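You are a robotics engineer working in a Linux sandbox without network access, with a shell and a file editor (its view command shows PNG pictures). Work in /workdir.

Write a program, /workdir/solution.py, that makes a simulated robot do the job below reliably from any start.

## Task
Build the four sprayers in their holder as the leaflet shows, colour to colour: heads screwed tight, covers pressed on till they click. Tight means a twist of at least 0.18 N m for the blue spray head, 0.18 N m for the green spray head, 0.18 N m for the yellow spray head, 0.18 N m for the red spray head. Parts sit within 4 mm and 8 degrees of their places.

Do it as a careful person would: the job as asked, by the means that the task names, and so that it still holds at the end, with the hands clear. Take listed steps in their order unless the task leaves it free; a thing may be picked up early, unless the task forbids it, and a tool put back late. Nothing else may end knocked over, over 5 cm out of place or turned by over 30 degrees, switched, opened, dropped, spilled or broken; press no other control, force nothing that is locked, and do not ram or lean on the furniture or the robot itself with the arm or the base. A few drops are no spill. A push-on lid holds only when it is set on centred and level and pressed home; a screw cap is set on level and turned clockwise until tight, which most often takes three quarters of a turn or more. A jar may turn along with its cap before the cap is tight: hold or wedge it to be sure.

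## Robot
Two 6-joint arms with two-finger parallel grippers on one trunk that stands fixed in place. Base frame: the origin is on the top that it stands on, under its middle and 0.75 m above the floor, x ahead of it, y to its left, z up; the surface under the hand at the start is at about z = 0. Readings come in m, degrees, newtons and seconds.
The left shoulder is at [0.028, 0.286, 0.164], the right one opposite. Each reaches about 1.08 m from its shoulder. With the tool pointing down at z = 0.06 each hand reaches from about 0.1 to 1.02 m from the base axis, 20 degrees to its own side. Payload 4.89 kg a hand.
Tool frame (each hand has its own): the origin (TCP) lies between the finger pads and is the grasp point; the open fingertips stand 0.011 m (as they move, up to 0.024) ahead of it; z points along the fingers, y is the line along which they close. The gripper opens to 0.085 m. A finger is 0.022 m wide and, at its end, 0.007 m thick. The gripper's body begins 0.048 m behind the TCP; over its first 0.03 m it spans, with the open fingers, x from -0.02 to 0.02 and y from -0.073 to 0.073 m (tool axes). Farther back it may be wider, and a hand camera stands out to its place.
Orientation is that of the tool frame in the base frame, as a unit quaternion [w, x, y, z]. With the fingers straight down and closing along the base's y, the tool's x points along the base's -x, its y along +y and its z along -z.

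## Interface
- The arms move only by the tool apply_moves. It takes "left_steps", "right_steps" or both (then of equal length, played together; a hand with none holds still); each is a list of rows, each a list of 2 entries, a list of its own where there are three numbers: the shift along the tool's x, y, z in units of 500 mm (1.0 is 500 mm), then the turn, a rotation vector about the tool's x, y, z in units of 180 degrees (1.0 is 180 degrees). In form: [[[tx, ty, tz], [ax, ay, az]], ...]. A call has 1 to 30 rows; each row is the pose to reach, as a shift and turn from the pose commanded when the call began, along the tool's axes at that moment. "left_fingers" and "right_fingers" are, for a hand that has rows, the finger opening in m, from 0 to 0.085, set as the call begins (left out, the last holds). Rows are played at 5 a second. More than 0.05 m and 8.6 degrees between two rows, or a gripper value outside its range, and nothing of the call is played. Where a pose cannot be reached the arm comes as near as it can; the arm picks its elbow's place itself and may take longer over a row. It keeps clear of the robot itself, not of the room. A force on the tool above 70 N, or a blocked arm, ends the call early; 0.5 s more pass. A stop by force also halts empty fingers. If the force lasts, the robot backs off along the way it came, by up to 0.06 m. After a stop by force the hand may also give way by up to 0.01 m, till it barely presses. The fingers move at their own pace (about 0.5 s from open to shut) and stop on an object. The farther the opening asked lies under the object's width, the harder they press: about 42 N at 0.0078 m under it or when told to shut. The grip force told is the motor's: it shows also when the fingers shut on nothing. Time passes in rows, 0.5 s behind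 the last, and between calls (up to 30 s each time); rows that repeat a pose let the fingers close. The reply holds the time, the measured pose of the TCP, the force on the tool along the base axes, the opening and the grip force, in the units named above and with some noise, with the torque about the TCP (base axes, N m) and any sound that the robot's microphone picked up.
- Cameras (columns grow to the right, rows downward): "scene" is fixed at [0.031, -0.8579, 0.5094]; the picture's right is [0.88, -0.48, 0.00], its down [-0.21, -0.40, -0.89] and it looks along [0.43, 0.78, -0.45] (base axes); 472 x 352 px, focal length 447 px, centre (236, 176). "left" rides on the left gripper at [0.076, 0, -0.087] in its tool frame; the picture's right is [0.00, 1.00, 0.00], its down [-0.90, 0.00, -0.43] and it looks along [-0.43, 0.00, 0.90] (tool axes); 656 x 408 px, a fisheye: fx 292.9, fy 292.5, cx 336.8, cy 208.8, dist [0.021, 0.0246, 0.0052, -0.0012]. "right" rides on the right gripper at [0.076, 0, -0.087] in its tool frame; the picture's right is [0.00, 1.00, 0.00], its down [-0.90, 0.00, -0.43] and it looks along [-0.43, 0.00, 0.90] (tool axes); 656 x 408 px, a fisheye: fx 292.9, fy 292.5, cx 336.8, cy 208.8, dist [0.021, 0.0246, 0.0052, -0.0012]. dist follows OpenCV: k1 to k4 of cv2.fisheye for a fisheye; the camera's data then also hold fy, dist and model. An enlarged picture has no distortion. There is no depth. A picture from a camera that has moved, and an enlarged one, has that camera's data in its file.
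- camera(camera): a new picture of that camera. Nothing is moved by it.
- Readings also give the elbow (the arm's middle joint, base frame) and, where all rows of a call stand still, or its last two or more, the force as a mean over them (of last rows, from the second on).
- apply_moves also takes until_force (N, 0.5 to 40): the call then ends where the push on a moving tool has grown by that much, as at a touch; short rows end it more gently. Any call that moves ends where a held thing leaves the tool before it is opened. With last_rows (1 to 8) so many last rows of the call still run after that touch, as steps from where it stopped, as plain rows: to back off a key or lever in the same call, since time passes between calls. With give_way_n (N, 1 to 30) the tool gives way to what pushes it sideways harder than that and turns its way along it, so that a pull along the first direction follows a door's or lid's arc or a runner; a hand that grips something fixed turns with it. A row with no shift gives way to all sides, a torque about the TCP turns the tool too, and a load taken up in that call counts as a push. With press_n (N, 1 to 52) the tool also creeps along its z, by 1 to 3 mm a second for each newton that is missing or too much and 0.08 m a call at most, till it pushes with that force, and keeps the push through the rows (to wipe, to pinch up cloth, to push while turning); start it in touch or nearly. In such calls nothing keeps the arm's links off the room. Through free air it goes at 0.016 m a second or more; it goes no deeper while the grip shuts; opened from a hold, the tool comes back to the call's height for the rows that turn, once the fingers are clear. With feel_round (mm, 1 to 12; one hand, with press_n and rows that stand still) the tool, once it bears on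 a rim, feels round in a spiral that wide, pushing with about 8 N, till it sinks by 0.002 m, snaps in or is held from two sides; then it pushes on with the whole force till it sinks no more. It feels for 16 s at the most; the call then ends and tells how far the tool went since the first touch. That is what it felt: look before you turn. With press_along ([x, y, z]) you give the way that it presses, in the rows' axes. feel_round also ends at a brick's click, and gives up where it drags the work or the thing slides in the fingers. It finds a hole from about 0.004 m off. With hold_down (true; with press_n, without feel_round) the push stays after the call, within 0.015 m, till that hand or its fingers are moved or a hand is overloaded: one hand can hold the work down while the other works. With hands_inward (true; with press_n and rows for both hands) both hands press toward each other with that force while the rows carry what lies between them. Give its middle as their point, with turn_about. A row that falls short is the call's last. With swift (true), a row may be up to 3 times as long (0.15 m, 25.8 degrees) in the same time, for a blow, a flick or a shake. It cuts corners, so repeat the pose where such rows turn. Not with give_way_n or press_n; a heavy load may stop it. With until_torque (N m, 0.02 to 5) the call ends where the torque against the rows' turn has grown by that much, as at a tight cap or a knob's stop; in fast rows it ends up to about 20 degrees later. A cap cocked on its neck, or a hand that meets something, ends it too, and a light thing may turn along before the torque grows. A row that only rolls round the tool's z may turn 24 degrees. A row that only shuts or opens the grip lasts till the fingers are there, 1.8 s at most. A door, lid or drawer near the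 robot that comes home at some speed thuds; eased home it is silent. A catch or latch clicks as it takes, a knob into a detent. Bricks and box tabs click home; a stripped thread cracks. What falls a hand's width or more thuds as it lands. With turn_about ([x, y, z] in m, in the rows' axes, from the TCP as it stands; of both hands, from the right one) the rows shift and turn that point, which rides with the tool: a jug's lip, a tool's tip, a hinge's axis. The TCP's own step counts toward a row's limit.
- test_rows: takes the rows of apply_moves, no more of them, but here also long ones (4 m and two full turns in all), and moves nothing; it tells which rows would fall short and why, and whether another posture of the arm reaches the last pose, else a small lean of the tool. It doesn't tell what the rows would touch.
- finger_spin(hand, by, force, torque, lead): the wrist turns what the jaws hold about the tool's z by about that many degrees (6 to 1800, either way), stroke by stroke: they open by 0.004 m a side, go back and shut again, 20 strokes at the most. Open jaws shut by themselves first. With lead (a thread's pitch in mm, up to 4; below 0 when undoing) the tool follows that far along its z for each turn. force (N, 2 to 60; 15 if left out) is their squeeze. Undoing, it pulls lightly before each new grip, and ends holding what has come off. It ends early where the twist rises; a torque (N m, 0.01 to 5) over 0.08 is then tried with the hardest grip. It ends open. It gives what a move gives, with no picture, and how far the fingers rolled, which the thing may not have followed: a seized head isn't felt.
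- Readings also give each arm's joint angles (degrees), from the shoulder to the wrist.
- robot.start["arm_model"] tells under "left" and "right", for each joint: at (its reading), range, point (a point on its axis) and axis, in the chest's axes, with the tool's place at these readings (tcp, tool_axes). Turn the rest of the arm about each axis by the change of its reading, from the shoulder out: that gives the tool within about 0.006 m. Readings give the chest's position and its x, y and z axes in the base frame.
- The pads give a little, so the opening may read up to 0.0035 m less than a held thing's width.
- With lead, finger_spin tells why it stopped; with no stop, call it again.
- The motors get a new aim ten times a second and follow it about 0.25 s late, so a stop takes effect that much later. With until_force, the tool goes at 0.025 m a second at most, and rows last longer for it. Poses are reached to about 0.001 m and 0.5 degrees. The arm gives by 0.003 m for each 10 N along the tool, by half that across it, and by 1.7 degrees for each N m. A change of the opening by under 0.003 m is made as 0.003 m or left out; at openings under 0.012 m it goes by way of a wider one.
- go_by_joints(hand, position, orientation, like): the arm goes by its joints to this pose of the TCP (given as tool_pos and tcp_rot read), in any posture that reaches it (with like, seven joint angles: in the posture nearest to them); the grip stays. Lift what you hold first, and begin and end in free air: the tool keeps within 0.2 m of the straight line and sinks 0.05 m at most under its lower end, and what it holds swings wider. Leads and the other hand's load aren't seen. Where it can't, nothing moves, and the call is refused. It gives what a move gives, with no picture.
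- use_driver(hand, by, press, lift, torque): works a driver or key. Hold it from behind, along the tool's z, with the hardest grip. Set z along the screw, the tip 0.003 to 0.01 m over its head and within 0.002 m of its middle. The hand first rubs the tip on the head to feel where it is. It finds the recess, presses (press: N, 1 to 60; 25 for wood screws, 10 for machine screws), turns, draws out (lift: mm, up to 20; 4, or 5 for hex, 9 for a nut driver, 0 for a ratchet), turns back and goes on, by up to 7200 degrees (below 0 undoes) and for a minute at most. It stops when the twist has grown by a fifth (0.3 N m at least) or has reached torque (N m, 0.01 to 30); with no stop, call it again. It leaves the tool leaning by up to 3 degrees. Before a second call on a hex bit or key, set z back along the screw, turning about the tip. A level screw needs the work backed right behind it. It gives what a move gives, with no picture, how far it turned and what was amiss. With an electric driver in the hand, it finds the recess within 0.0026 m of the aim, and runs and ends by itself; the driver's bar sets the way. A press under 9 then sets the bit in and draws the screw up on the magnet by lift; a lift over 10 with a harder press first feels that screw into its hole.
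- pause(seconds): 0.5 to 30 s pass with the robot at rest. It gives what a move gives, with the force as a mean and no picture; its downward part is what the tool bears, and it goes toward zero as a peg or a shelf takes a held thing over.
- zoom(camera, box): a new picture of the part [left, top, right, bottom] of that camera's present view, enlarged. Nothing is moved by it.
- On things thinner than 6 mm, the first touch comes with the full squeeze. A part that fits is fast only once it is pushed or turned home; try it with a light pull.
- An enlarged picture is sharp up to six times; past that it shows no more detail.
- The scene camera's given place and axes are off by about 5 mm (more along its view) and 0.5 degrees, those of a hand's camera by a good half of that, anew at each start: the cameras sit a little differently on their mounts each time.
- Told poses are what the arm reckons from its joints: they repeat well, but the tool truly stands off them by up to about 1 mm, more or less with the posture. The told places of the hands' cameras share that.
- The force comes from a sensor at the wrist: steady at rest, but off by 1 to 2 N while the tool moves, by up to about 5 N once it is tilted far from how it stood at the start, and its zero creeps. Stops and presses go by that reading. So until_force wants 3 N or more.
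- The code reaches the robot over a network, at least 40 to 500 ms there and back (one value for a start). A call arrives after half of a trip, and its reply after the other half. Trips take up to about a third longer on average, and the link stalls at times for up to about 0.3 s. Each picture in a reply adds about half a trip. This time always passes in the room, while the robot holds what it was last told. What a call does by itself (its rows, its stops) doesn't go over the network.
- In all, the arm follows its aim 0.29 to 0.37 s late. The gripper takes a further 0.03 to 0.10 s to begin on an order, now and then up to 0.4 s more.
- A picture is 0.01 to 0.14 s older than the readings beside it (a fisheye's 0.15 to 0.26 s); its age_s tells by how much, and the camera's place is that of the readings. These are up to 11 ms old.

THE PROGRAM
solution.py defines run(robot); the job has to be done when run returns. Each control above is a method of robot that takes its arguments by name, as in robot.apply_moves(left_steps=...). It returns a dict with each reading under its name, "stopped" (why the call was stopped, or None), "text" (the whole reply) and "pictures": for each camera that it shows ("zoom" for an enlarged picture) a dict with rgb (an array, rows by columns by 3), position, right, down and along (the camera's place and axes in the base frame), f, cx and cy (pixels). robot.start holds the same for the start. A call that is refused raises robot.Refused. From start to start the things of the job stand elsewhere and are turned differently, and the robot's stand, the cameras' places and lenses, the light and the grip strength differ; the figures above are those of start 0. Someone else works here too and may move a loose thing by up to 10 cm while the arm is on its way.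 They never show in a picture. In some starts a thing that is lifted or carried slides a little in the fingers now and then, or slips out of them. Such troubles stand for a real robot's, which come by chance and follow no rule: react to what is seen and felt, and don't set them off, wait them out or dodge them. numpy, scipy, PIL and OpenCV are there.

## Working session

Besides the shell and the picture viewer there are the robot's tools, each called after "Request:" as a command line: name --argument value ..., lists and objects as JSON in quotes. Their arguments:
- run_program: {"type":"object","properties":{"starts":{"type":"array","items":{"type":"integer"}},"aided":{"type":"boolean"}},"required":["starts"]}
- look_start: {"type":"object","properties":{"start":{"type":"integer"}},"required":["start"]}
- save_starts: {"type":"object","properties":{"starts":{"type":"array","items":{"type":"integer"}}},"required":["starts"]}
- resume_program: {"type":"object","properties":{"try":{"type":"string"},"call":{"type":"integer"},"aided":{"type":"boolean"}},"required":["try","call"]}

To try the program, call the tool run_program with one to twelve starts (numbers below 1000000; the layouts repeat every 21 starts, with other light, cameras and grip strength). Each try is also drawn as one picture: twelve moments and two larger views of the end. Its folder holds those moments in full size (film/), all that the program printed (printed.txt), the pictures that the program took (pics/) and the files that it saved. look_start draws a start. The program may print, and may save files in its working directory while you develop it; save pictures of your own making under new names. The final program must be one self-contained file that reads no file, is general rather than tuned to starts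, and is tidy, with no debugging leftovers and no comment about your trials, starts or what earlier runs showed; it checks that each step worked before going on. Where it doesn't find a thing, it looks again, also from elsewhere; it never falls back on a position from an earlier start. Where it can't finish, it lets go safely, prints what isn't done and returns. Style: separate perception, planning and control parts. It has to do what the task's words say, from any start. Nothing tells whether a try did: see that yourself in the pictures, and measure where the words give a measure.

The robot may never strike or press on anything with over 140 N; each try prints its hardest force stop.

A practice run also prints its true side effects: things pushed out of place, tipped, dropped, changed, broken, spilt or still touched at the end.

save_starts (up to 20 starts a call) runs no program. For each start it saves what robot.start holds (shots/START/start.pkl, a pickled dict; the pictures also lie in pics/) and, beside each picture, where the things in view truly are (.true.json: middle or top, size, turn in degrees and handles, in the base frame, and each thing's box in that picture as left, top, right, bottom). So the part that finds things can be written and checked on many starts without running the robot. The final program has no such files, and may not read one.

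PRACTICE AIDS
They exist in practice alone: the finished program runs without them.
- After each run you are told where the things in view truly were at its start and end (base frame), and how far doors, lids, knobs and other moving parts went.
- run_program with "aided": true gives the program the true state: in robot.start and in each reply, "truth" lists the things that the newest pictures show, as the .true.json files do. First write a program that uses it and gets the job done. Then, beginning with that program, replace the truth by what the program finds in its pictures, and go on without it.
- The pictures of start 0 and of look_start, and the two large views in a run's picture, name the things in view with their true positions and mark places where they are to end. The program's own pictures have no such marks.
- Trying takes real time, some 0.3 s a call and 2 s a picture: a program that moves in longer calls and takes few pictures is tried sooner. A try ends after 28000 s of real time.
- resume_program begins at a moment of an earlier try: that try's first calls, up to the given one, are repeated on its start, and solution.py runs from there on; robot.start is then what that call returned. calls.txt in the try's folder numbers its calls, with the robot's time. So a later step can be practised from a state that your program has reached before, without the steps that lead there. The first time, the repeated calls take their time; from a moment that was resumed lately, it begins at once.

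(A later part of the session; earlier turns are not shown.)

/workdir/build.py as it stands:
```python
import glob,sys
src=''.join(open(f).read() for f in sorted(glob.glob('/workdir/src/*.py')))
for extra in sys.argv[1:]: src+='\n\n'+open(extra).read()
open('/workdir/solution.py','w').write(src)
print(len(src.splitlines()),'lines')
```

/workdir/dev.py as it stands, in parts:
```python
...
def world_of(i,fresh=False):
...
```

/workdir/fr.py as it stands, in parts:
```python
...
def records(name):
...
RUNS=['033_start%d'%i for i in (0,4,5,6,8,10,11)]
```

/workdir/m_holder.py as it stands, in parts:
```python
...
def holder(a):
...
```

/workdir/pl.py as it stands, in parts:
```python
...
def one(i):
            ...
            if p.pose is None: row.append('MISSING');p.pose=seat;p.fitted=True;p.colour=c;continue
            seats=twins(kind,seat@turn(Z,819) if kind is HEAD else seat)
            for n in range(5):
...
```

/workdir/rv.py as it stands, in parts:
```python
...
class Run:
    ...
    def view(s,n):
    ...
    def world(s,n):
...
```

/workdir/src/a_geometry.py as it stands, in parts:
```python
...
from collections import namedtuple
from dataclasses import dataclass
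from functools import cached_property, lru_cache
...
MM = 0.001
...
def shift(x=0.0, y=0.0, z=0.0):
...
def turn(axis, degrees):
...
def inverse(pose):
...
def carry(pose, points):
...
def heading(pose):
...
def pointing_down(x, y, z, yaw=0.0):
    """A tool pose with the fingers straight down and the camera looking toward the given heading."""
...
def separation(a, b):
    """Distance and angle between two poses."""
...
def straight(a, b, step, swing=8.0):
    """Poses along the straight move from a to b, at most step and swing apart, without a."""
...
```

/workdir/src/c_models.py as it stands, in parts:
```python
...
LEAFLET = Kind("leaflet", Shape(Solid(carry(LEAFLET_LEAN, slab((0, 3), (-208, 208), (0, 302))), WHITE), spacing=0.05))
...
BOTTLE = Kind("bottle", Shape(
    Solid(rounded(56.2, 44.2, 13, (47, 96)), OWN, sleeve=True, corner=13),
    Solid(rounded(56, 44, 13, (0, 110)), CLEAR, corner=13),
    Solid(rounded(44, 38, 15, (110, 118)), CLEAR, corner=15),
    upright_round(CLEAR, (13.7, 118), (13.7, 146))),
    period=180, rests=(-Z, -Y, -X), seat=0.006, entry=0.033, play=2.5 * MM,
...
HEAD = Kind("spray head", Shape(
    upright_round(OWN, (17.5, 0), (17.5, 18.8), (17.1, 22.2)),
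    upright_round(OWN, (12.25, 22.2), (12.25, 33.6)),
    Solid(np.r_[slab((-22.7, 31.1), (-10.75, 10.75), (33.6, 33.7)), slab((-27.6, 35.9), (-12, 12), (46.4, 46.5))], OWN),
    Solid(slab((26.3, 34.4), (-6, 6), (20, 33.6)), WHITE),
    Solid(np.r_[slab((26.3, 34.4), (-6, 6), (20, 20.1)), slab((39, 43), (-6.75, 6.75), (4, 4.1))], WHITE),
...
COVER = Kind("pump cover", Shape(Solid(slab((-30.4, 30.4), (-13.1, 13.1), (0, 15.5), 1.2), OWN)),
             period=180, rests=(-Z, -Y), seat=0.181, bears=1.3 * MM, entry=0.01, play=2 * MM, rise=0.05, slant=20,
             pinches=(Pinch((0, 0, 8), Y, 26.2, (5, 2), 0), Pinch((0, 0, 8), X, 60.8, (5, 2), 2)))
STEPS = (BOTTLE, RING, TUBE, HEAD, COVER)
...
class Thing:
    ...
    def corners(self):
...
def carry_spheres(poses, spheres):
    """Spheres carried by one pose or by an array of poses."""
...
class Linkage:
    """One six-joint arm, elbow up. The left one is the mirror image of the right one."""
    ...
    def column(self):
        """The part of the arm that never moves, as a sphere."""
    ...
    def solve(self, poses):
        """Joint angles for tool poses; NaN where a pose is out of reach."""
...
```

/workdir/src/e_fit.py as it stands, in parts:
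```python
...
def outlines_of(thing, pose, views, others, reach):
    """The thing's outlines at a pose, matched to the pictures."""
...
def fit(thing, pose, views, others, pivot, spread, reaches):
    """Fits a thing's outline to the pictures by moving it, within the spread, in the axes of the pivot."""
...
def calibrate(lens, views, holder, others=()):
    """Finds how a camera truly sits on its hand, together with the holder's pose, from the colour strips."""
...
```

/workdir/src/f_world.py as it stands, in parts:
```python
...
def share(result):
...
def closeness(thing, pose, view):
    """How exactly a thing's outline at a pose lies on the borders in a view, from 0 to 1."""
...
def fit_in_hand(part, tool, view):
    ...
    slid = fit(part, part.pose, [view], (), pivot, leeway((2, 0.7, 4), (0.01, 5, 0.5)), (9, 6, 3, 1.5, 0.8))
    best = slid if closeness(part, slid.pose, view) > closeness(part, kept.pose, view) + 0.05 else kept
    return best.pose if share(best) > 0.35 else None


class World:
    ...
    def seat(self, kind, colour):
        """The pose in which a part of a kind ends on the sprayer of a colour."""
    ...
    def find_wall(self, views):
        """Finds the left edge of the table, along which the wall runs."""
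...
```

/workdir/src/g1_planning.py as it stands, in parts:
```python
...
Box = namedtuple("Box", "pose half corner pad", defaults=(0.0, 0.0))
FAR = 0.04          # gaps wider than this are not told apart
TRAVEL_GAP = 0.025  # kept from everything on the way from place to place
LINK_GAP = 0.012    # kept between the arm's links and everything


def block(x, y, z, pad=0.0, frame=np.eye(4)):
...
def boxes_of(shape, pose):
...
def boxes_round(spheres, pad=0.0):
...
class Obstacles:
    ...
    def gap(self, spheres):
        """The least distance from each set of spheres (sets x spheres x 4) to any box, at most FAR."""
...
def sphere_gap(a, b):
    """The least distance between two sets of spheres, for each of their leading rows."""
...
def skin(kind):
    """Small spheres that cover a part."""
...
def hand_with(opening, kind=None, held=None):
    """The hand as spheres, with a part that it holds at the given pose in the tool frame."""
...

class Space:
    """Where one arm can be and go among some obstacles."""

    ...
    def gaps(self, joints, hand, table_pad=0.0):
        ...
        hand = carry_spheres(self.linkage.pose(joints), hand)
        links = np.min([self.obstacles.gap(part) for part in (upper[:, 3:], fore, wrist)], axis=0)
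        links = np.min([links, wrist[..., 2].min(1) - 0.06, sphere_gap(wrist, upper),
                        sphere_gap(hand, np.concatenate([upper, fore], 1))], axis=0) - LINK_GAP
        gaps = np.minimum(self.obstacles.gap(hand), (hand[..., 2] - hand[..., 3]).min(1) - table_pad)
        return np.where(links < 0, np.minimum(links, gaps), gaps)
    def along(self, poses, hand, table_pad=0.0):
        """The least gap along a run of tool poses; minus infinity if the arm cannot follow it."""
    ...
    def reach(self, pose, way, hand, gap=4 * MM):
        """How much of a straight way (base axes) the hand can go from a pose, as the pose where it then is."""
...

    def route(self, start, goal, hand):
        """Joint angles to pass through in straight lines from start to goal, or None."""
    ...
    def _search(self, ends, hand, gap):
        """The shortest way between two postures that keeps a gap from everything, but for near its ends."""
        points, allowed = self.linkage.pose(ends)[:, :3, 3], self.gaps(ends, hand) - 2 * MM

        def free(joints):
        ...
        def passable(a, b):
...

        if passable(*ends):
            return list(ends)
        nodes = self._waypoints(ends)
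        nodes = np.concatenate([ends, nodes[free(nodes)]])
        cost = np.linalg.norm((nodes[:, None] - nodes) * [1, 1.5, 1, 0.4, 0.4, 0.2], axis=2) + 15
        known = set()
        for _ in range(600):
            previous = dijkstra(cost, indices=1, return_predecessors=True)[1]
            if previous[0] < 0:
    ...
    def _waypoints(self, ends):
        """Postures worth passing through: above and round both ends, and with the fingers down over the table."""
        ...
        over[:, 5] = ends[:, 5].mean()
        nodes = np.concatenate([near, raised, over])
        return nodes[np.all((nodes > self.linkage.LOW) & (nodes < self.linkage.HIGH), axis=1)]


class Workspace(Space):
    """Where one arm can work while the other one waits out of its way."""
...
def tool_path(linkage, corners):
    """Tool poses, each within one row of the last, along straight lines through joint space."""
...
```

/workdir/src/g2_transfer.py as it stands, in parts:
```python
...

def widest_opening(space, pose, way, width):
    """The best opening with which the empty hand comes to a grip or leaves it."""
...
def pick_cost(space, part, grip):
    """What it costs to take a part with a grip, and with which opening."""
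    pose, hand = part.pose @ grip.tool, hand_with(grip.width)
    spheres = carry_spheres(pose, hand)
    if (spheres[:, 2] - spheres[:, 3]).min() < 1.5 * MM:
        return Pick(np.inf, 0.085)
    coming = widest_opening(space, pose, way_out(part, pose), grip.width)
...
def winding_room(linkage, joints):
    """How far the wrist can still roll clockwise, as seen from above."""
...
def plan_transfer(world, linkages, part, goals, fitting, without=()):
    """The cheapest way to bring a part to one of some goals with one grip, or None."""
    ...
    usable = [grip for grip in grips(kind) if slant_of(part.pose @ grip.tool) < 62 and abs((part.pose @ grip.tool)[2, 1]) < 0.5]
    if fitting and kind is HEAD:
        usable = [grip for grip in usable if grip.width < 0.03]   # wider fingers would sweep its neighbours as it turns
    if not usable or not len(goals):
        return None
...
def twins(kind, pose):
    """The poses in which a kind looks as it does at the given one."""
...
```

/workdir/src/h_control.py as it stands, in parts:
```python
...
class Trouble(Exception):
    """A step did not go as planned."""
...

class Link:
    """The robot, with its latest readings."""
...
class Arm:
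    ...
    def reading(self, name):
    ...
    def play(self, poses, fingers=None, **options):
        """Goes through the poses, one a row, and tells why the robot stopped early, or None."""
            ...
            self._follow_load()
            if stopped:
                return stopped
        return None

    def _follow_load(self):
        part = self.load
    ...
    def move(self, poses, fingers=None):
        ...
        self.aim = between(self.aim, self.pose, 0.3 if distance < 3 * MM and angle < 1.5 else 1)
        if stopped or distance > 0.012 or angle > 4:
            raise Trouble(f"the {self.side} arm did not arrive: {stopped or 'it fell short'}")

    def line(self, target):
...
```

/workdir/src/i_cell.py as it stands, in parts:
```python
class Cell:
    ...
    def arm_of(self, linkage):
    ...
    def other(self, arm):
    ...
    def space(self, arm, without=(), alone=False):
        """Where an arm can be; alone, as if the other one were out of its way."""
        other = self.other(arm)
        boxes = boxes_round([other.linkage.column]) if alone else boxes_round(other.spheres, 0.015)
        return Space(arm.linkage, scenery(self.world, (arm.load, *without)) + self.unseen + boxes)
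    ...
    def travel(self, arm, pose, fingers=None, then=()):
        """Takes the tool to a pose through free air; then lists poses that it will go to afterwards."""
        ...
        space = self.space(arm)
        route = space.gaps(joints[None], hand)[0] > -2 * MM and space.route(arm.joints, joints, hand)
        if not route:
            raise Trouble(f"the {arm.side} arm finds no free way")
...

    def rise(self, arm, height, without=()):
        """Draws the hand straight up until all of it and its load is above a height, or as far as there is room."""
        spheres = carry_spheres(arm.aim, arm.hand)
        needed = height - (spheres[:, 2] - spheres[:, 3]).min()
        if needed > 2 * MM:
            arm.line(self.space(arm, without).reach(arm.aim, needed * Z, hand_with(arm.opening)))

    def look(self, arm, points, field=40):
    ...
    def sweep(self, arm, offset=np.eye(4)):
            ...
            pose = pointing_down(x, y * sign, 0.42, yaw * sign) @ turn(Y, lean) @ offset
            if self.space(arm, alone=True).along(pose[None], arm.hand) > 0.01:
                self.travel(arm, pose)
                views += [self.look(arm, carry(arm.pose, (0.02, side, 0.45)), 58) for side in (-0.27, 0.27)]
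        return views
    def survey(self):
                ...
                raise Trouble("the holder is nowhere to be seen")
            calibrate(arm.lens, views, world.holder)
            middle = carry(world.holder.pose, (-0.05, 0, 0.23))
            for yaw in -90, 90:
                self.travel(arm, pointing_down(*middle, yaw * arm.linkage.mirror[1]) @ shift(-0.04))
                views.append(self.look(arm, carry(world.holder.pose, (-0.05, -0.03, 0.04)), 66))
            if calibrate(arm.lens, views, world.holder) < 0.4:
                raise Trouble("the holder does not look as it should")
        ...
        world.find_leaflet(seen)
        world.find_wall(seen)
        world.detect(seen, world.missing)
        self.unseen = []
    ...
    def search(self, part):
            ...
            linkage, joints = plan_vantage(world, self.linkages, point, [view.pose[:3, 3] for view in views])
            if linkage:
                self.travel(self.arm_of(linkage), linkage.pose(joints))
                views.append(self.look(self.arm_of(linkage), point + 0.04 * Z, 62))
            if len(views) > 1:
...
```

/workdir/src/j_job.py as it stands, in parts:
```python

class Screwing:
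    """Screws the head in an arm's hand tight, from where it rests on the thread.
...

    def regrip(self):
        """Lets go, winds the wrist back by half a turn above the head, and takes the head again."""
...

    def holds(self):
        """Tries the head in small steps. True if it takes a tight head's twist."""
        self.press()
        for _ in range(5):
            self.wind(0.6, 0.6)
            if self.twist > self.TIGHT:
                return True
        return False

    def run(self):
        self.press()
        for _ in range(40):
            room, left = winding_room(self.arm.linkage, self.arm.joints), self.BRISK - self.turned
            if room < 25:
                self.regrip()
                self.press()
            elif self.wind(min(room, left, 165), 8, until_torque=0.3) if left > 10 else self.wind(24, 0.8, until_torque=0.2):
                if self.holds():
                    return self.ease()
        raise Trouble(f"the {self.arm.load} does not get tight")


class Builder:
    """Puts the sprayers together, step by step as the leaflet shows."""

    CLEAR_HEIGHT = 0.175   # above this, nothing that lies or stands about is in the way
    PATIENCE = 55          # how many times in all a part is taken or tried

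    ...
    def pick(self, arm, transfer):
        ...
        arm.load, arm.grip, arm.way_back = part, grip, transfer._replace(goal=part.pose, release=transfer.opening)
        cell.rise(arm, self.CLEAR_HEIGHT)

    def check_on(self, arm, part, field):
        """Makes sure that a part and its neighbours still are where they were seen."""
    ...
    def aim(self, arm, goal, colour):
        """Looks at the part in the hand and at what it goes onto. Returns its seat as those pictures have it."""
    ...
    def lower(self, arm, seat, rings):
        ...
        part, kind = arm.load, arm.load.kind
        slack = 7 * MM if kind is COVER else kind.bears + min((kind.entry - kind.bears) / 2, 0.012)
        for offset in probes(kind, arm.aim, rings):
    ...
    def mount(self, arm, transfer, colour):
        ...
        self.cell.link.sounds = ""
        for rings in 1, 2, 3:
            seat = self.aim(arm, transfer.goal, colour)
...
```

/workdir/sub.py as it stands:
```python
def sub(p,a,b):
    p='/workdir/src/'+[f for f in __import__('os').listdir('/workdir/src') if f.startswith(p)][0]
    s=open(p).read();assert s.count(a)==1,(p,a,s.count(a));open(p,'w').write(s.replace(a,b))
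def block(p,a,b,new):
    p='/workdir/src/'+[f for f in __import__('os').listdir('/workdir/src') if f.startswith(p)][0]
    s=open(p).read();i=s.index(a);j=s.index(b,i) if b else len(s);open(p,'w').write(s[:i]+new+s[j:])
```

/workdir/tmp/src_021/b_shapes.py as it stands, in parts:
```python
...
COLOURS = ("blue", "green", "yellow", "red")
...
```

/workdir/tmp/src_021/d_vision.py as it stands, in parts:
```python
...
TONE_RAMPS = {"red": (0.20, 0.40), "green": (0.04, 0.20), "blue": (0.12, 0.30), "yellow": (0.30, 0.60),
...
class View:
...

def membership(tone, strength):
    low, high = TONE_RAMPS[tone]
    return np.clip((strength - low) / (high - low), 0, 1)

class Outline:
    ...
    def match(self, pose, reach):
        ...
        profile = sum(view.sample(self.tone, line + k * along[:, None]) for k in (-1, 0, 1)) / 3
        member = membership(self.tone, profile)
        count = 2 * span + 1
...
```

```bash
cd /workdir; cat > t.py <<'E'
from sub import *
# 1 self collision
sub('g1','LINK_GAP = 0.012    # kept between the arm\'s links and everything\n','LINK_GAP = 0.012    # kept between the arm\'s links and everything\nSELF_GAP = 0.028    # the robot keeps its own parts this far apart, whatever it is told\n')
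sub('g1','''        links = np.min([self.obstacles.gap(part) for part in (upper[:, 3:], fore, wrist)], axis=0)
        links = np.min([links, wrist[..., 2].min(1) - 0.06, sphere_gap(wrist, upper),
                        sphere_gap(hand, np.concatenate([upper, fore], 1))], axis=0) - LINK_GAP
''','''        links = np.min([wrist[..., 2].min(1) - 0.06, *(self.obstacles.gap(part) for part in (upper[:, 3:], fore, wrist))], axis=0)
        own = np.minimum(sphere_gap(wrist, upper), sphere_gap(hand, np.concatenate([upper, fore], 1)))
        links = np.minimum(links - LINK_GAP, own - SELF_GAP)
''')
sub('i_','boxes_round(other.spheres, 0.015)','boxes_round(other.spheres, 0.022)')
sub('h_','''class Link:''','''class Shortfall(Trouble):
    """An arm has stopped short of its aim without having met anything."""


class Link:''')
sub('h_','''        if stopped or distance > 0.012 or angle > 4:
            raise Trouble(f"the {self.side} arm did not arrive: {stopped or 'it fell short'}")
''','''        if stopped:
            raise Trouble(f"the {self.side} arm was stopped: {stopped}")
        if distance > 0.012 or angle > 4:
            raise Shortfall(f"the {self.side} arm fell short")
''')
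sub('i_','''            arm.line(self.space(arm, without).reach(arm.aim, needed * Z, hand_with(arm.opening)))
''','''            with suppress(Shortfall):
                arm.line(self.space(arm, without).reach(arm.aim, needed * Z, hand_with(arm.opening)))
''')
sub('a_','from dataclasses','from contextlib import suppress\nfrom dataclasses')
# 2 survey
sub('i_','''            if self.space(arm, alone=True).along(pose[None], arm.hand) > 0.01:
                self.travel(arm, pose)
                views +=''','''            if self.visit(arm, pose):
                views +=''')
sub('i_','''    def rise(self''','''    def visit(self, arm, pose):
        """Takes the empty hand to a place to look from, if it can get there. True if it did."""
        if self.space(arm, alone=True).along(pose[None], arm.hand) < 0.01:
            return False
        try:
            self.travel(arm, pose)
        except Trouble:
            return False
        return True

    def rise(self''')
sub('i_','''            calibrate(arm.lens, views, world.holder)
            middle''','''            calibrate(arm.lens, views, world.holder)
            world.find_wall(views)
            middle''')
sub('i_','''                self.travel(arm, pointing_down(*middle, yaw * arm.linkage.mirror[1]) @ shift(-0.04))
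                views.append(self.look(arm, carry(world.holder.pose, (-0.05, -0.03, 0.04)), 66))
''','''                if self.visit(arm, pointing_down(*middle, yaw * arm.linkage.mirror[1]) @ shift(-0.04)):
                    views.append(self.look(arm, carry(world.holder.pose, (-0.05, -0.03, 0.04)), 66))
''')
sub('i_','''        world.find_wall(seen)
''','')
sub('i_','''            if linkage:
                self.travel(self.arm_of(linkage), linkage.pose(joints))
''','''            if linkage and self.visit(self.arm_of(linkage), linkage.pose(joints)):
''')
# 4
sub('f_','closeness(part, kept.pose, view) + 0.05','closeness(part, kept.pose, view) + 0.1')
sub('j_','slack = 7 * MM if kind is COVER else kind.bears + min((kind.entry - kind.bears) / 2, 0.012)','slack = 7 * MM if kind is COVER else min(np.interp(0.65, (0, 1), (kind.bears, kind.entry)), 0.025)')
# 5
sub('g2','''    if fitting and kind is HEAD:
        usable = [grip for grip in usable if grip.width < 0.03]   # wider fingers would sweep its neighbours as it turns
''','''    if fitting and kind in (HEAD, COVER):
        usable = [grip for grip in usable if grip.width < 0.03]   # held by its ends, it is not held squarely enough
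''')
sub('j_','for rings in 1, 2, 3:','for rings in 1, 2:')
# 6
block('j_','class Screwing:','    def regrip(self):','''# A stretch of the thread: where it ends, how far below the head the hand aims so as to press on it,
# the longest stroke, the turn for each row, and the twist that ends a stroke.
Stage = namedtuple("Stage", "end preload stroke step torque")


class Screwing:
    """Screws the head in an arm's hand tight, from where it rests on the thread.

    The hand goes gently where the collar meets the gasket. From there on it presses firmly, or the head
    would bind well before the thread ends.
    """

    WINDING = 809            # the length of the thread
    STAGES = (Stage(505, 2.5 * MM, 165, 8, 0.3), Stage(565, 2.5 * MM, 12, 3, 0.3),
              Stage(785, 7.5 * MM, 165, 6, 0.3), Stage(np.inf, 7.5 * MM, 24, 0.8, 0.2))
    HARD_PRELOAD = 11 * MM   # for a head that binds early
    LEAD = 3.5 * MM / 360    # how far the head sinks for each degree
    TIGHT = 0.4              # N m; well over what is asked, since the reading scatters

    def __init__(self, arm, opening):
        self.arm, self.opening = arm, opening
        self.axis, self.top = shift(*arm.load.pose[:2, 3]), arm.pose[2, 3]
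        self.idle, self.turned, self.preload = arm.reading("ft_torque")[2], 0.0, 0.0

    @property
    def twist(self):
        return self.arm.reading("ft_torque")[2] - self.idle

    def round_axis(self, angle, pose):
        return self.axis @ turn(Z, angle) @ inverse(self.axis) @ pose

    def at_height(self, height):
        return shift(z=height - self.arm.aim[2, 3]) @ self.arm.aim

    def press(self, preload):
        self.preload = preload
        target = self.at_height(self.arm.pose[2, 3] - preload)
        if separation(self.arm.aim, target)[0] > 3 * MM:
            self.arm.play(straight(self.arm.aim, target, 3 * MM))

    def ease(self):
        """Takes the push and the twist off the head."""
        unwound = self.round_axis(np.clip(2 * self.twist, 0, 2), self.at_height(self.top - min(self.LEAD * self.turned, HEAD.bears)))
        self.arm.play(straight(self.arm.aim, unwound, 3 * MM))

    def wind(self, angle, step, **options):
        """Turns clockwise. True if the twist ended that early."""
        before = self.at_height(self.arm.pose[2, 3] - self.preload)
        angles = np.linspace(0, angle, int(np.ceil(angle / step - 1e-6)) + 1)[1:]
        stopped = self.arm.play([shift(z=-self.LEAD * a) @ self.round_axis(-a, before) for a in angles], **options)
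        self.turned -= heading(self.arm.aim @ inverse(before))
        return bool(stopped)

''')
block('j_','    def holds(self):','class Builder:','''    def holds(self):
        """Tries the head in small steps. True if it takes a tight head's twist."""
        self.press(max(self.preload, self.STAGES[-1].preload))
        for _ in range(5):
            self.wind(0.6, 0.6)
            if self.twist > self.TIGHT:
                return True
        return False

    def run(self):
        binds = False
        for _ in range(50):
            stage = next(stage for stage in self.STAGES if self.turned < stage.end - 4)
            room = winding_room(self.arm.linkage, self.arm.joints)
            if room < min(stage.stroke, 25):
                self.regrip()
                continue
            self.press(self.HARD_PRELOAD if binds else stage.preload)
            if self.wind(min(room, stage.stroke, stage.end - self.turned), stage.step, until_torque=stage.torque) and self.holds():
                self.ease()
                if binds or self.turned > self.WINDING - 14:
                    return
                binds = True
        raise Trouble(f"the {self.arm.load} does not get tight")


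''')
E
python t.py && sed -i 's/turn(Z,819)/turn(Z,809)/' pl.py && python build.py && head -30 dev.py
cat > t.py <<'E'
from fr import *
import dev,collections
from multiprocessing import Pool
def job(a):
    name,=a;out=[]
    for r in records(name):
        if r['true'] is None or r['thing'].kind is not BOTTLE or r['n'] not in r['run'].meta: continue
        v=r['run'].view(r['n']);t=r['thing']
        if r['old'][1]<30: continue
        pose=shift(*(r['true']-carry(r['p1'],t.kind.shape.centre)))@r['p1']
        os_=outlines_of(t,r['p1'],[v],r['others'],2*MM)
        if not os_: continue
        o=os_[0];px=v.project(carry(r['p1'],o.points))
        inn=v.sample(o.tone,(px-3*o.normal)[:,None])[:,0];outt=v.sample(o.tone,(px+3*o.normal)[:,None])[:,0]
        out.append((name[4:],r['n'],t.colour,r['old'],np.percentile(inn,[20,50]).round(2),np.percentile(outt,[50,90]).round(2)))
    return out
with Pool(2) as p: R=sum(p.map(job,[(n,) for n in RUNS]),[])
for x in R:
    if x[3][0]/x[3][1]<0.6: print(x)
for c in COLOURS:
    a=np.array([[*x[4],*x[5]] for x in R if x[2]==c]);print(c,len(a),np.percentile(a,[3,20,50,97],axis=0).T.round(2).tolist())
E
OMP_NUM_THREADS=1 python t.py
```

```text
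2226 lines
import glob,os,json,pickle,sys,time
for _f in sorted(glob.glob('/workdir/src/*.py')): exec(compile(open(_f).read(),_f,'exec'))
from tools import montage,loadpic,P,plane_view
np.set_printoptions(precision=4,suppress=True,linewidth=200)
def table_of(rgb):
    l=log_colour(rgb).reshape(-1,3);d=l[:,0]-l[:,2];k=(l[:,1]>np.percentile(l[:,1],45))&(d<0.6)
    k&=d>np.percentile(d[k],40)
    return np.median(l[k],0)
def draw(view,outs,pose,scale=1,im=None):
    im=cv2.resize(view.rgb,None,fx=scale,fy=scale,interpolation=cv2.INTER_CUBIC) if im is None else im
    for o in outs:
        px=view.project(carry(pose,o.points))
        for p,t,f in zip(px,o.target,o.found):
            c=lambda a:tuple(((a+0.5)*scale*16-8).astype(int).tolist())
            cv2.circle(im,c(p),16,(255,0,255) if f else (255,255,255),-1,cv2.LINE_AA,4)
            if f: cv2.line(im,c(p),c(t),(0,255,255),1,cv2.LINE_AA,4)
    return im
def pv(v,o,u,w,ur,vr,res,**k):
    p=dict(rgb=v.rgb,position=v.pose[:3,3],right=v.pose[:3,0],down=v.pose[:3,1],along=v.pose[:3,2],f=v.focal[0],cx=v.middle[0],cy=v.middle[1])
    return plane_view(p,o,u,w,ur,vr,res,**k)
def survey(i):
    f=glob.glob(f'/workdir/runs/0[12][09]_start{i}/shots.pkl')[0];shots=pickle.load(open(f,'rb'))
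    lens={s:Lens() for s in('left','right')};views={s:[View(p,lens[s],sp) for k,p,sp in shots if k==s] for s in lens};hs=[]
    for s in('right','left'):
        lens[s].table=table_colour(views[s]);h=Thing(HOLDER,pose=spot_holder(views[s]));calibrate(lens[s],views[s],h);hs.append(h)
    return views['right']+views['left'],hs[0]
def truth(i):
    pts={}
    for f in glob.glob(f'/workdir/shots/{i}/pics/*.true.json'):
        for t in json.load(open(f))['things']: pts[(t['name'],tuple(np.round(t['centre'],2)))]=t
('start6', 55, 'blue', (25, 86), array([-0.17,  0.02]), array([-0.17,  0.  ]))
('start6', 91, 'blue', (23, 60), array([0.13, 0.17]), array([-0.17,  0.02]))
('start6', 105, 'blue', (21, 60), array([0.13, 0.16]), array([-0.17, -0.06]))
('start6', 117, 'blue', (30, 60), array([0.15, 0.18]), array([-0.16, -0.02]))
('start10', 226, 'blue', (0, 60), array([-0.19, -0.11]), array([-0.12,  0.37]))
blue 43 [[-0.15, 0.18, 0.22, 0.41], [0.06, 0.28, 0.37, 0.52], [-0.17, -0.11, -0.02, 0.03], [-0.07, 0.0, 0.04, 0.24]]
green 29 [[0.15, 0.2, 0.24, 0.38], [0.27, 0.35, 0.44, 0.53], [-0.03, -0.01, 0.0, 0.01], [0.02, 0.03, 0.06, 0.14]]
yellow 29 [[0.42, 0.62, 0.74, 1.05], [0.66, 0.81, 0.93, 1.22], [-0.01, 0.02, 0.05, 0.3], [0.06, 0.13, 0.21, 0.58]]
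red 28 [[0.44, 0.45, 0.52, 0.72], [0.55, 0.71, 0.82, 0.88], [-0.0, 0.0, 0.02, 0.04], [0.06, 0.09, 0.12, 0.36]]
```

```bash
cd /workdir; grep -n -B3 -A6 "#226 " runs/033_start10/log.txt | cut -c1-160
cat > t.py <<'E'
from fr import *
import dev
from multiprocessing import Pool
src=open('src/d_vision.py').read()
def variant(k):
    s=src.replace("member = membership(self.tone, profile)","member = membership(self.tone, profile, %g if self.tone in COLOURS else 0)"%k).replace("def membership(tone, strength):","def membership(tone, strength, lenience=0.0):").replace("    return np.clip((strength - low)","    low -= lenience * (high - low)\n    return np.clip((strength - low)")
    exec(s,dev.__dict__)
def job(name):
    out=[];R=[r for r in records(name) if r['true'] is not None and r['n'] in r['run'].meta and r['old'][1]>30][::2]
    V={r['n']:r['run'].view(r['n']) for r in R}
    for k in 0,0.3,0.6:
        variant(k);rng=np.random.default_rng(0)
        for r in R:
            t=r['thing'];v=V[r['n']]
            f=dev.fit(t,r['p0'],[v],r['others'],r['pivot'],r['spread'],r['reaches'])
            a=rng.uniform(0,6.28);d=shift(0.025*np.cos(a),0.025*np.sin(a))
            g=dev.fit(t,d@r['p0'],[v],r['others'],d@r['pivot'],r['spread'],r['reaches'])
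            out.append((k,t.kind.name,t.colour,share(f),np.linalg.norm((carry(f.pose,t.kind.shape.centre)-r['true'])[:2])*1000,share(g) if g.expected.sum()>40 and separation(g.pose,r['p1'])[0]>0.01 else 0))
    return out
with Pool(2) as p: R=sum(p.map(job,RUNS),[])
for kind in STEPS:
    for k in 0,0.3,0.6:
        a=np.array([x[3:] for x in R if x[0]==k and x[1]==kind.name])
        print(kind.name,k,len(a),'share',np.percentile(a[:,0],[2,10,50]).round(2),'<.5:',(a[:,0]<0.5).sum(),'err',np.percentile(a[:,1],[50,90,98]).round(1),'false',np.percentile(a[:,2],[50,90,98]).round(2),(a[:,2]>0.5).sum())
E
time OMP_NUM_THREADS=1 python t.py
```

```text
267-  #223 t374 r 5  [347.3 108.4 313.8] yaw 90.2 F [-0.1 0.5 -0.4] Tz -0.01 w 41.1 37 q -41   
268-  #224 t380 r 24  [548.7 -287.6 332.7] yaw -75.5 F [-0.3 0.0 -0.2] Tz 0.01 w 41.1 37 q 75   
269-  #225 t383 r 11  [534.7 -502.4 170.7] yaw -150.0 F [0.1 0.2 -0.3] Tz 0.00 w 40.8 39 q 123   
270:  #226 zoom right
271-     fit blue bottle 0/60 moved [0.0 0.0 -0.0] [-0.0 -0.0 0.0] ERR [11.2 6.4 12.3] yaw 0.0 tilt 0.2/2
272-     fit blue bottle 47/62 moved [-6.1 -0.7 -4.0] [-0.0 -0.8 0.1] ERR [5.2 3.8 16.1] yaw -0.1 tilt 0.9/2
273-     inhand blue bottle [-6.1 -0.7 -4.0] [-0.0 -0.8 0.1] close 0.70
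274-  #227 t385 r 4  [540.7 -499.4 126.5] yaw -150.0 F [0.2 0.0 0.0] Tz 0.00 w 40.8 39 q 124   
275-  #228 t386 r 5 force=3 [540.6 -499.5 118.8] yaw -150.0 F [0.2 -0.1 1.6] Tz -0.01 w 40.8 38 q 124 row 4 (right hand): touch  
276-  #229 t387 r 1 fingers=0.064 [540.4 -499.6 118.6] yaw -150.0 F [0.2 0.0 0.4] Tz -0.01 w 63.9 0 q 123   
bottle 0 67 share [0.32 0.75 0.84] <.5: 3 err [2.1 3.  4.5] false [0.   0.23 0.4 ] 0
bottle 0.3 67 share [0.41 0.76 0.84] <.5: 2 err [1.9 3.  4.5] false [0.   0.19 0.36] 0
bottle 0.6 67 share [0.55 0.76 0.85] <.5: 2 err [1.8 3.  4.5] false [0.   0.25 0.36] 0
neck ring 0 86 share [0.   0.92 0.99] <.5: 7 err [1.  1.9 3.1] false [0.05 0.3  0.42] 0
neck ring 0.3 86 share [0.   0.92 1.  ] <.5: 7 err [1.  1.9 3.1] false [0.06 0.32 0.42] 1
neck ring 0.6 86 share [0.   0.92 1.  ] <.5: 7 err [1.  1.9 3.1] false [0.07 0.33 0.42] 1
dip tube 0 88 share [0. 0. 1.] <.5: 13 err [1.  2.  3.3] false [0.01 0.18 0.24] 0
dip tube 0.3 88 share [0. 0. 1.] <.5: 13 err [1.  2.  3.3] false [0.01 0.18 0.24] 0
dip tube 0.6 88 share [0. 0. 1.] <.5: 13 err [1.  2.  3.3] false [0.01 0.18 0.24] 0
spray head 0 88 share [0.   0.   0.92] <.5: 16 err [0.9 1.9 8.5] false [0.09 0.24 0.4 ] 0
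spray head 0.3 88 share [0.   0.   0.92] <.5: 16 err [0.9 1.9 8.4] false [0.09 0.24 0.42] 0
spray head 0.6 88 share [0.   0.   0.91] <.5: 16 err [0.9 1.8 8.4] false [0.1  0.26 0.42] 0
pump cover 0 45 share [0.   0.   0.98] <.5: 6 err [1.2 2.1 2.6] false [0.02 0.55 0.65] 6
pump cover 0.3 45 share [0.   0.   0.98] <.5: 6 err [1.2 2.1 2.5] false [0.01 0.53 0.64] 6
pump cover 0.6 45 share [0.   0.   0.98] <.5: 6 err [1.1 2.1 2.5] false [0.   0.5  0.64] 5
real	0m22.255s
user	0m41.237s
sys	0m1.711s
```

```bash
cd /workdir; cat > t.py <<'E'
from sub import *
sub('d_',"member = membership(self.tone, profile)","member = membership(self.tone, profile, lenience=0.6 * (self.tone in COLOURS))")
sub('d_','''def membership(tone, strength):
    low, high = TONE_RAMPS[tone]
''','''def membership(tone, strength, lenience=0.0):
    """How surely a strength means a tone, from 0 to 1. With lenience a paler one counts for something too."""
    low, high = TONE_RAMPS[tone]
    low -= lenience * (high - low)
''')
E
python t.py; for s in 0 4 10 11; do grep -h "     fit" runs/033_start$s/log.txt | awk -v s=$s '{for(i=1;i<=NF;i++) if($i ~ /^[0-9]+\/[0-9]+$/){split($i,a,"/"); if(a[2]>40 && a[1]/a[2]<0.55) print s,$0; break}}' | cut -c1-150; done | head -40
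```

```text
10      fit blue bottle 0/60 moved [0.0 0.0 -0.0] [-0.0 -0.0 0.0] ERR [11.2 6.4 12.3] yaw 0.0 tilt 0.2/2
10      fit green neck ring 0/154 moved [0.0 0.0 0.0] [0.0 0.0 0.0] ERR [68.4 7.0 -0.5] yaw 0.0 tilt 0.0/0
```

```bash
cd /workdir; grep -n "green neck ring" runs/033_start10/log.txt | cut -c1-200 | head -12; grep -n -B8 -A10 "fit green neck ring 0/154" runs/033_start10/log.txt | cut -c1-150; ls runs/033_start10/pics | wc -l;  grep -c zoom runs/033_start10/log.txt
```

```text
40:   detect 20 views: head stand [370 256 12] t0, tube rack [370 -378 29] t0, blue bottle [439 -167 73] t0, green bottle [479 186 73] t0, yellow bottle [473 -470 73] t0, red bottle [443 26 73] t0, bl
311:     fit green neck ring 401/401 moved [-0.2 -0.2 -0.0] [0.0 -0.0 -0.4] ERR [0.2 1.0 -0.5] yaw 0.0 tilt 0.0/0
404:-- pick green neck ring [279 -230 5] left cost 4.3 slant 20 w 41 open 61 release 61 to [345.2 -13.9 122.1]
409:     fit green neck ring 162/163 moved [2.2 -0.0 0.0] [0.0 -0.0 -0.8] ERR [2.4 1.0 -0.5] yaw 0.0 tilt 0.0/0
413:     fit green neck ring 0/154 moved [0.0 0.0 0.0] [0.0 0.0 0.0] ERR [68.4 7.0 -0.5] yaw 0.0 tilt 0.0/0
414:!! TROUBLE the green neck ring is no longer where it was
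427:   detect 2 views: green neck ring [186 -239 5] t0
429:-- pick green neck ring [186 -239 5] left cost 0.8 slant 0 w 41 open 61 release 61 to [345.2 -13.9 122.1]
433:     fit green neck ring 154/154 moved [-0.5 -1.8 0.0] [-0.0 0.0 -1.1] ERR [0.1 -0.5 -0.5] yaw 0.0 tilt 0.0/0
437:     fit green neck ring 151/154 moved [-0.1 -0.6 0.0] [-0.0 -0.0 -0.6] ERR [0.0 -1.0 -0.5] yaw 0.0 tilt 0.0/0
445:     fit green neck ring 124/127 moved [0.6 -0.0 -0.2] [0.0 -0.4 -0.0] ERR [-0.3 -0.3 0.8] yaw 0.0 tilt 0.1/0
446:     fit green neck ring 125/128 moved [0.4 -0.0 0.1] [0.0 -1.1 -0.0] ERR [-0.3 -0.5 0.5] yaw 0.0 tilt 0.9/0
405-  #296 t516 r 15  [113.7 -57.9 621.7] yaw -30.3 F [-0.1 0.0 0.4] Tz 0.00 w 61.5 0 q 90   
406-  #297 t520 l 19 fingers=0.0614 [219.4 -239.3 177.3] yaw 7.8 F [1.1 0.4 1.0] Tz 0.00 w 61.5 0 q 79   
407-     off by [2.1 -1.2 0.3] 0.3 deg
408-  #298 zoom left
409-     fit green neck ring 162/163 moved [2.2 -0.0 0.0] [0.0 -0.0 -0.8] ERR [2.4 1.0 -0.5] yaw 0.0 tilt 0.0/0
410-     fit red pump cover 133/133 moved [2.2 1.0 0.0] [0.0 -0.0 -0.4] 
411-  #299 t522 l 5  [274.7 -232.2 48.9] yaw 6.8 F [0.7 0.0 1.3] Tz 0.02 w 61.5 0 q 73   
412-  #300 zoom left
413:     fit green neck ring 0/154 moved [0.0 0.0 0.0] [0.0 0.0 0.0] ERR [68.4 7.0 -0.5] yaw 0.0 tilt 0.0/0
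414-!! TROUBLE the green neck ring is no longer where it was
415-  #301 t524 l 6  [274.7 -232.0 226.3] yaw 6.8 F [0.5 0.3 0.6] Tz -0.02 w 61.5 0 q 73   
416-== advance neck ring ['green', 'blue'] after call 301 cpu 71
417-  #302 t528 l 14  [499.5 162.9 381.4] yaw 58.0 F [0.0 -0.7 -0.2] Tz -0.01 w 61.5 0 q 73   
418-  #303 t531 r 11  [251.2 -230.0 340.2] yaw -0.1 F [-0.1 0.6 0.5] Tz 0.02 w 61.5 0 q 15   
419-  #304 zoom right
420-  #305 t533 r 6  [292.9 -49.4 339.5] yaw 30.1 F [-0.6 -0.1 0.4] Tz 0.01 w 61.5 0 q 10   
421-  #306 zoom right
422-     fit red pump cover 201/203 moved [-1.5 -0.2 -0.0] [0.0 0.0 -0.1] 
423-     fit blue pump cover 246/246 moved [0.2 0.1 -0.0] [-0.0 -0.0 0.3] ERR [0.9 1.5 -0.3] yaw 0.2 tilt 0.0/0
270
132
```

```bash
cd /workdir; cat > t.py <<'E'
from sub import *
block('g1','    def route(self','        points, allowed','''    def route(self, start, goal, hand, low=False):
        """Joint angles to pass through in straight lines from start to goal, or None. A low route keeps near the table."""
        ends = np.array([start, goal])
        return (low and self._search(ends, hand, LOW_GAP, True) or self._search(ends, hand, TRAVEL_GAP)
                or self._search(ends, hand, TRAVEL_GAP / 2))

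    def _search(self, ends, hand, gap, low=False):
        """The cheapest way between two postures that keeps a gap from everything, but for near its ends."""
''')
sub('g1','''        if passable(*ends):
            return list(ends)
        nodes = self._waypoints(ends)
        nodes = np.concatenate([ends, nodes[free(nodes)]])
        cost = np.linalg.norm((nodes[:, None] - nodes) * [1, 1.5, 1, 0.4, 0.4, 0.2], axis=2) + 15
        known = set()
        for _ in range(600):
''','''        if not low and passable(*ends):
            return list(ends)
        nodes = np.concatenate([self._waypoints(ends), self._low_waypoints(ends, hand)]) if low else self._waypoints(ends)
        nodes = nodes[np.all((nodes > self.linkage.LOW) & (nodes < self.linkage.HIGH), axis=1)]
        nodes = np.concatenate([ends, nodes[free(nodes)]])
        height = np.clip(underside(self.linkage.pose(nodes), hand) - 0.04, 0, 0.2) * low
        cost = np.linalg.norm((nodes[:, None] - nodes) * [1, 1.5, 1, 0.4, 0.4, 0.2], axis=2) * (1 + 25 * (height + height[:, None])) + 15
        known = set()
        for _ in range(600):
''')
sub('g1','''        nodes = np.concatenate([near, raised, over])
        return nodes[np.all((nodes > self.linkage.LOW) & (nodes < self.linkage.HIGH), axis=1)]
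''','''        return np.concatenate([near, raised, over])

    def _low_waypoints(self, ends, hand):
        """Postures just over the table round both ends and between them, and round the goal at its own height."""
        poses = self.linkage.pose(ends)
        start, goal = poses[:, :3, 3] * [1, 1, 0]
        sides = np.array([turn(Z, angle)[:3, 0] for angle in range(0, 360, 45)])
        porches = np.concatenate([goal + radius * sides for radius in (0.08, 0.15)])
        spots = np.concatenate([porches, *(point + 0.1 * sides for point in (start, (start + goal) / 2))])
        nodes = [shift(*spot - goal) @ poses[1] for spot in porches]
        for pose, place, bottom in zip(poses, (start, goal), underside(poses, hand)):
            nodes += [shift(*spot - place + (height - bottom) * Z) @ pose for spot in spots for height in (0.042, 0.085)]
        return self.linkage.solve(nodes)
''')
sub('g1','''class Space:''','''def underside(poses, hand):
    """The height of the lowest point of a hand at each of some tool poses."""
    spheres = carry_spheres(poses, hand)
    return (spheres[..., 2] - spheres[..., 3]).min(-1)


class Space:''')
sub('g1','TRAVEL_GAP = 0.025  # kept from everything on the way from place to place\n','TRAVEL_GAP = 0.025  # kept from everything on the way from place to place\nLOW_GAP = 0.02      # the same for a part that is carried low, so that it would not fall far\n')
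sub('g2','''    pose, hand = part.pose @ grip.tool, hand_with(grip.width)
    spheres = carry_spheres(pose, hand)
    if (spheres[:, 2] - spheres[:, 3]).min() < 1.5 * MM:
''','''    pose, hand = part.pose @ grip.tool, hand_with(grip.width)
    if underside(pose, hand) < 1.5 * MM:
''')
sub('g2','''    spheres = carry_spheres(pose, hand)
    if (spheres[:, 2] - spheres[:, 3]).min() < 1.5 * MM:
''','''    if underside(pose, hand) < 1.5 * MM:
''')
sub('i_','''        spheres = carry_spheres(arm.aim, arm.hand)
        needed = height - (spheres[:, 2] - spheres[:, 3]).min()
''','''        needed = height - underside(arm.aim, arm.hand)
''')
sub('i_','space.route(arm.joints, joints, hand)\n','space.route(arm.joints, joints, hand, low=bool(arm.load))\n')
sub('j_','''        cell.rise(arm, self.CLEAR_HEIGHT)

    def check_on''','''        cell.rise(arm, clearing_height(self.world, part))

    def check_on''')
sub('g2','''def widest_opening(''','''def clearing_height(world, part):
    """How high a part's underside has to be lifted to be well clear of what it stands in or lies among."""
    tops = [carry(thing.pose, solid.hull.corners)[:, 2].max() for thing in world.known if thing is not part
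            for solid, box in zip(thing.kind.shape.solids, boxes_of(thing.kind.shape, thing.pose))
            if thing.kind is not LEAFLET and Obstacles([box]).gap(carry_spheres(part.pose, skin(part.kind))[None])[0] < 0.01]
    return max([0.015, part.corners[:, 2].min(), *tops]) + TRAVEL_GAP


def widest_opening(''')
E
python t.py; cat > t.py <<'E'
from rv import *
from tools import start
from multiprocessing import Pool
def one(i):
    w,_=world_of(i);st=start(i);L=[Linkage(s,st) for s in('right','left')];out=[f'== {i}']
    w.fixtures=[Box(shift(*l.column[:2],0.02),np.array([0.078,0.078,0.02]),0.078) for l in L]
    for kind in STEPS:
        row=[]
        for c in COLOURS[::-1]:
            p=[p for p in w.parts if p.kind is kind and not p.fitted and p.colour in(c,'')][0];seat=w.seat(kind,c)
            if p.pose is None: row.append('MISSING');p.pose=seat;p.fitted=True;p.colour=c;continue
            seats=twins(kind,seat@turn(Z,809) if kind is HEAD else seat)
            T=plan_transfer(w,L,p,seats,True)
            if T is None: row.append('NONE')
            else:
                sp=Workspace(w,L,T.linkage,(p,));hand=hand_with(T.grip.width,kind,inverse(T.grip.tool));a=p.pose@T.grip.tool
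                h=clearing_height(w,p);a=shift(z=h-underside(a,hand))@a;b=shift(z=kind.rise)@T.goal@T.grip.tool
                t=time.process_time();r=sp.route(*T.linkage.solve([a,b]),hand,True);t=time.process_time()-t
                if not r: row.append('NOROUTE')
                else:
                    u=underside(np.array(tool_path(T.linkage,r)),hand);row.append(f'{T.linkage.side[0]}{T.cost:.0f} h{h*1000:.0f} n{len(r)} low{(u<0.1).sum()}/{len(u)} top{u.max()*1000:.0f} {t:.1f}s')
            p.pose=seat;p.fitted=True;p.colour=c
        out.append('  '+kind.name[-5:]+' '+' | '.join(row))
    return '\n'.join(out)
with Pool(2) as p:
    for r in p.imap(one,[0,1,2,3,7,8]): print(r,flush=True)
E
cp t.py lo.py; time OMP_NUM_THREADS=1 python lo.py
```

```text
== 0
  ottle l0 h64 n3 low15/15 top66 0.2s | r3 h40 n5 low6/32 top193 3.8s | l0 h40 n3 low15/15 top63 0.1s | r0 h64 n4 low22/22 top85 0.2s
   ring l2 h40 n4 low12/20 top179 0.3s | l1 h40 n4 low9/17 top179 0.6s | l1 h40 n4 low10/18 top180 0.3s | l1 h40 n4 low6/15 top179 0.3s
   tube l1 h83 n4 low5/13 top174 0.5s | r0 h83 n4 low8/16 top173 0.3s | r0 h83 n5 low16/24 top173 0.2s | r1 h83 n5 low15/23 top173 0.5s
   head r0 h40 n4 low15/23 top191 0.3s | l1 h49 n5 low19/31 top191 0.9s | r1 h40 n4 low16/24 top191 0.8s | r1 h49 n4 low19/28 top191 0.5s
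  cover l2 h64 n5 low15/25 top228 0.3s | l1 h40 n4 low16/26 top228 0.5s | NONE | NONE
== 1
  ottle l0 h64 n3 low20/20 top63 0.2s | r0 h40 n5 low20/22 top107 0.5s | l0 h40 n4 low22/22 top63 0.2s | l0 h40 n4 low15/15 top85 0.3s
   ring r3 h40 n3 low1/16 top271 1.5s | l1 h40 n3 low1/9 top179 0.2s | l1 h40 n4 low10/18 top179 0.4s | l7 h40 n5 low19/30 top179 0.4s
   tube l1 h83 n4 low5/13 top174 0.6s | r0 h83 n4 low7/15 top173 0.3s | r1 h83 n5 low15/23 top173 0.5s | r0 h83 n5 low14/22 top173 0.5s
   head r1 h49 n6 low30/39 top191 1.3s | l0 h40 n5 low18/29 top191 0.7s | r0 h40 n4 low13/22 top191 0.3s | r1 h64 n4 low33/42 top191 1.1s
  cover l1 h40 n4 low12/22 top228 0.4s | r1 h40 n4 low14/23 top228 0.4s | NONE | r2 h64 n4 low12/22 top228 0.5s
== 2
  ottle l0 h40 n4 low12/12 top63 0.1s | r2 h40 n4 low5/24 top197 2.3s | l0 h64 n2 low4/4 top64 0.0s | r0 h40 n3 low8/8 top64 0.1s
   ring l1 h40 n3 low1/9 top179 0.2s | l1 h40 n4 low11/19 top179 0.3s | l2 h40 n5 low13/21 top179 0.3s | r1 h40 n4 low8/17 top179 0.2s
   tube r0 h83 n3 low0/9 top173 0.2s | l1 h83 n4 low7/15 top173 0.8s | r0 h83 n5 low15/23 top173 0.3s | r1 h83 n5 low16/24 top173 0.5s
   head NONE | r1 h40 n6 low27/36 top192 0.5s | r1 h49 n4 low14/22 top191 0.9s | r1 h40 n4 low23/32 top191 0.3s
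  cover NONE | r2 h40 n4 low7/15 top228 0.4s | r2 h40 n4 low6/16 top228 0.5s | r1 h40 n3 low15/24 top228 0.4s
== 3
  ottle l0 h40 n4 low12/12 top85 0.4s | l1 h40 n6 low27/27 top85 1.1s | l1 h40 n2 low12/12 top64 0.1s | r0 h40 n3 low12/12 top64 0.2s
   ring r4 h40 n4 low5/16 top181 0.5s | l2 h64 n4 low13/21 top179 0.2s | r1 h40 n3 low2/19 top179 1.4s | l1 h40 n5 low16/24 top179 0.3s
   tube l0 h83 n3 low0/9 top174 0.5s | l0 h83 n5 low10/18 top174 0.5s | r0 h83 n5 low14/22 top173 0.5s | l1 h83 n5 low17/25 top174 0.5s
   head NONE | r1 h40 n4 low18/27 top191 0.7s | NONE | r1 h49 n4 low12/21 top191 0.5s
  cover l6 h40 n4 low7/17 top228 0.3s | l0 h40 n6 low20/30 top228 0.3s | NONE | r1 h40 n3 low1/11 top228 0.3s
== 7
  ottle l0 h40 n3 low8/8 top63 0.1s | r0 h40 n3 low13/13 top63 0.1s | r0 h40 n4 low16/16 top63 0.2s | r0 h64 n2 low3/3 top64 0.1s
   ring l2 h64 n3 low3/15 top179 0.2s | l4 h64 n4 low12/20 top179 0.2s | l1 h40 n4 low4/12 top179 0.2s | l5 h40 n5 low22/30 top180 0.1s
   tube l0 h83 n3 low0/9 top174 0.5s | l0 h83 n5 low10/18 top174 0.5s | r0 h83 n5 low14/22 top173 0.6s | l1 h83 n5 low17/25 top174 0.5s
   head l3 h40 n5 low19/29 top191 0.4s | l1 h40 n6 low13/22 top191 0.6s | r1 h49 n4 low16/25 top191 0.5s | r1 h49 n4 low14/23 top191 0.4s
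  cover NONE | NONE | r1 h40 n4 low17/26 top228 0.4s | NONE
== 8
  ottle l1 h40 n4 low25/25 top85 0.6s | r3 h40 n5 low6/22 top188 1.9s | l0 h40 n3 low13/13 top85 0.2s | r0 h64 n3 low13/13 top67 0.2s
   ring l1 h40 n3 low2/10 top179 0.2s | l1 h40 n3 low2/10 top179 0.3s | l1 h40 n4 low10/18 top179 0.2s | l2 h40 n8 low17/38 top280 0.9s
   tube l0 h83 n3 low0/9 top173 0.4s | r0 h83 n4 low9/17 top173 0.3s | r0 h83 n5 low13/21 top173 0.5s | l1 h83 n5 low17/25 top173 0.5s
   head r1 h40 n5 low17/25 top191 0.6s | l3 h49 n5 low25/33 top191 0.5s | NONE | l1 h40 n5 low21/30 top191 0.6s
  cover r1 h40 n4 low10/19 top228 0.4s | r1 h40 n3 low4/20 top228 0.3s | l1 h40 n4 low17/26 top228 0.6s | r1 h40 n3 low1/10 top228 0.3s
real	0m48.281s
user	1m30.904s
sys	0m0.899s
```

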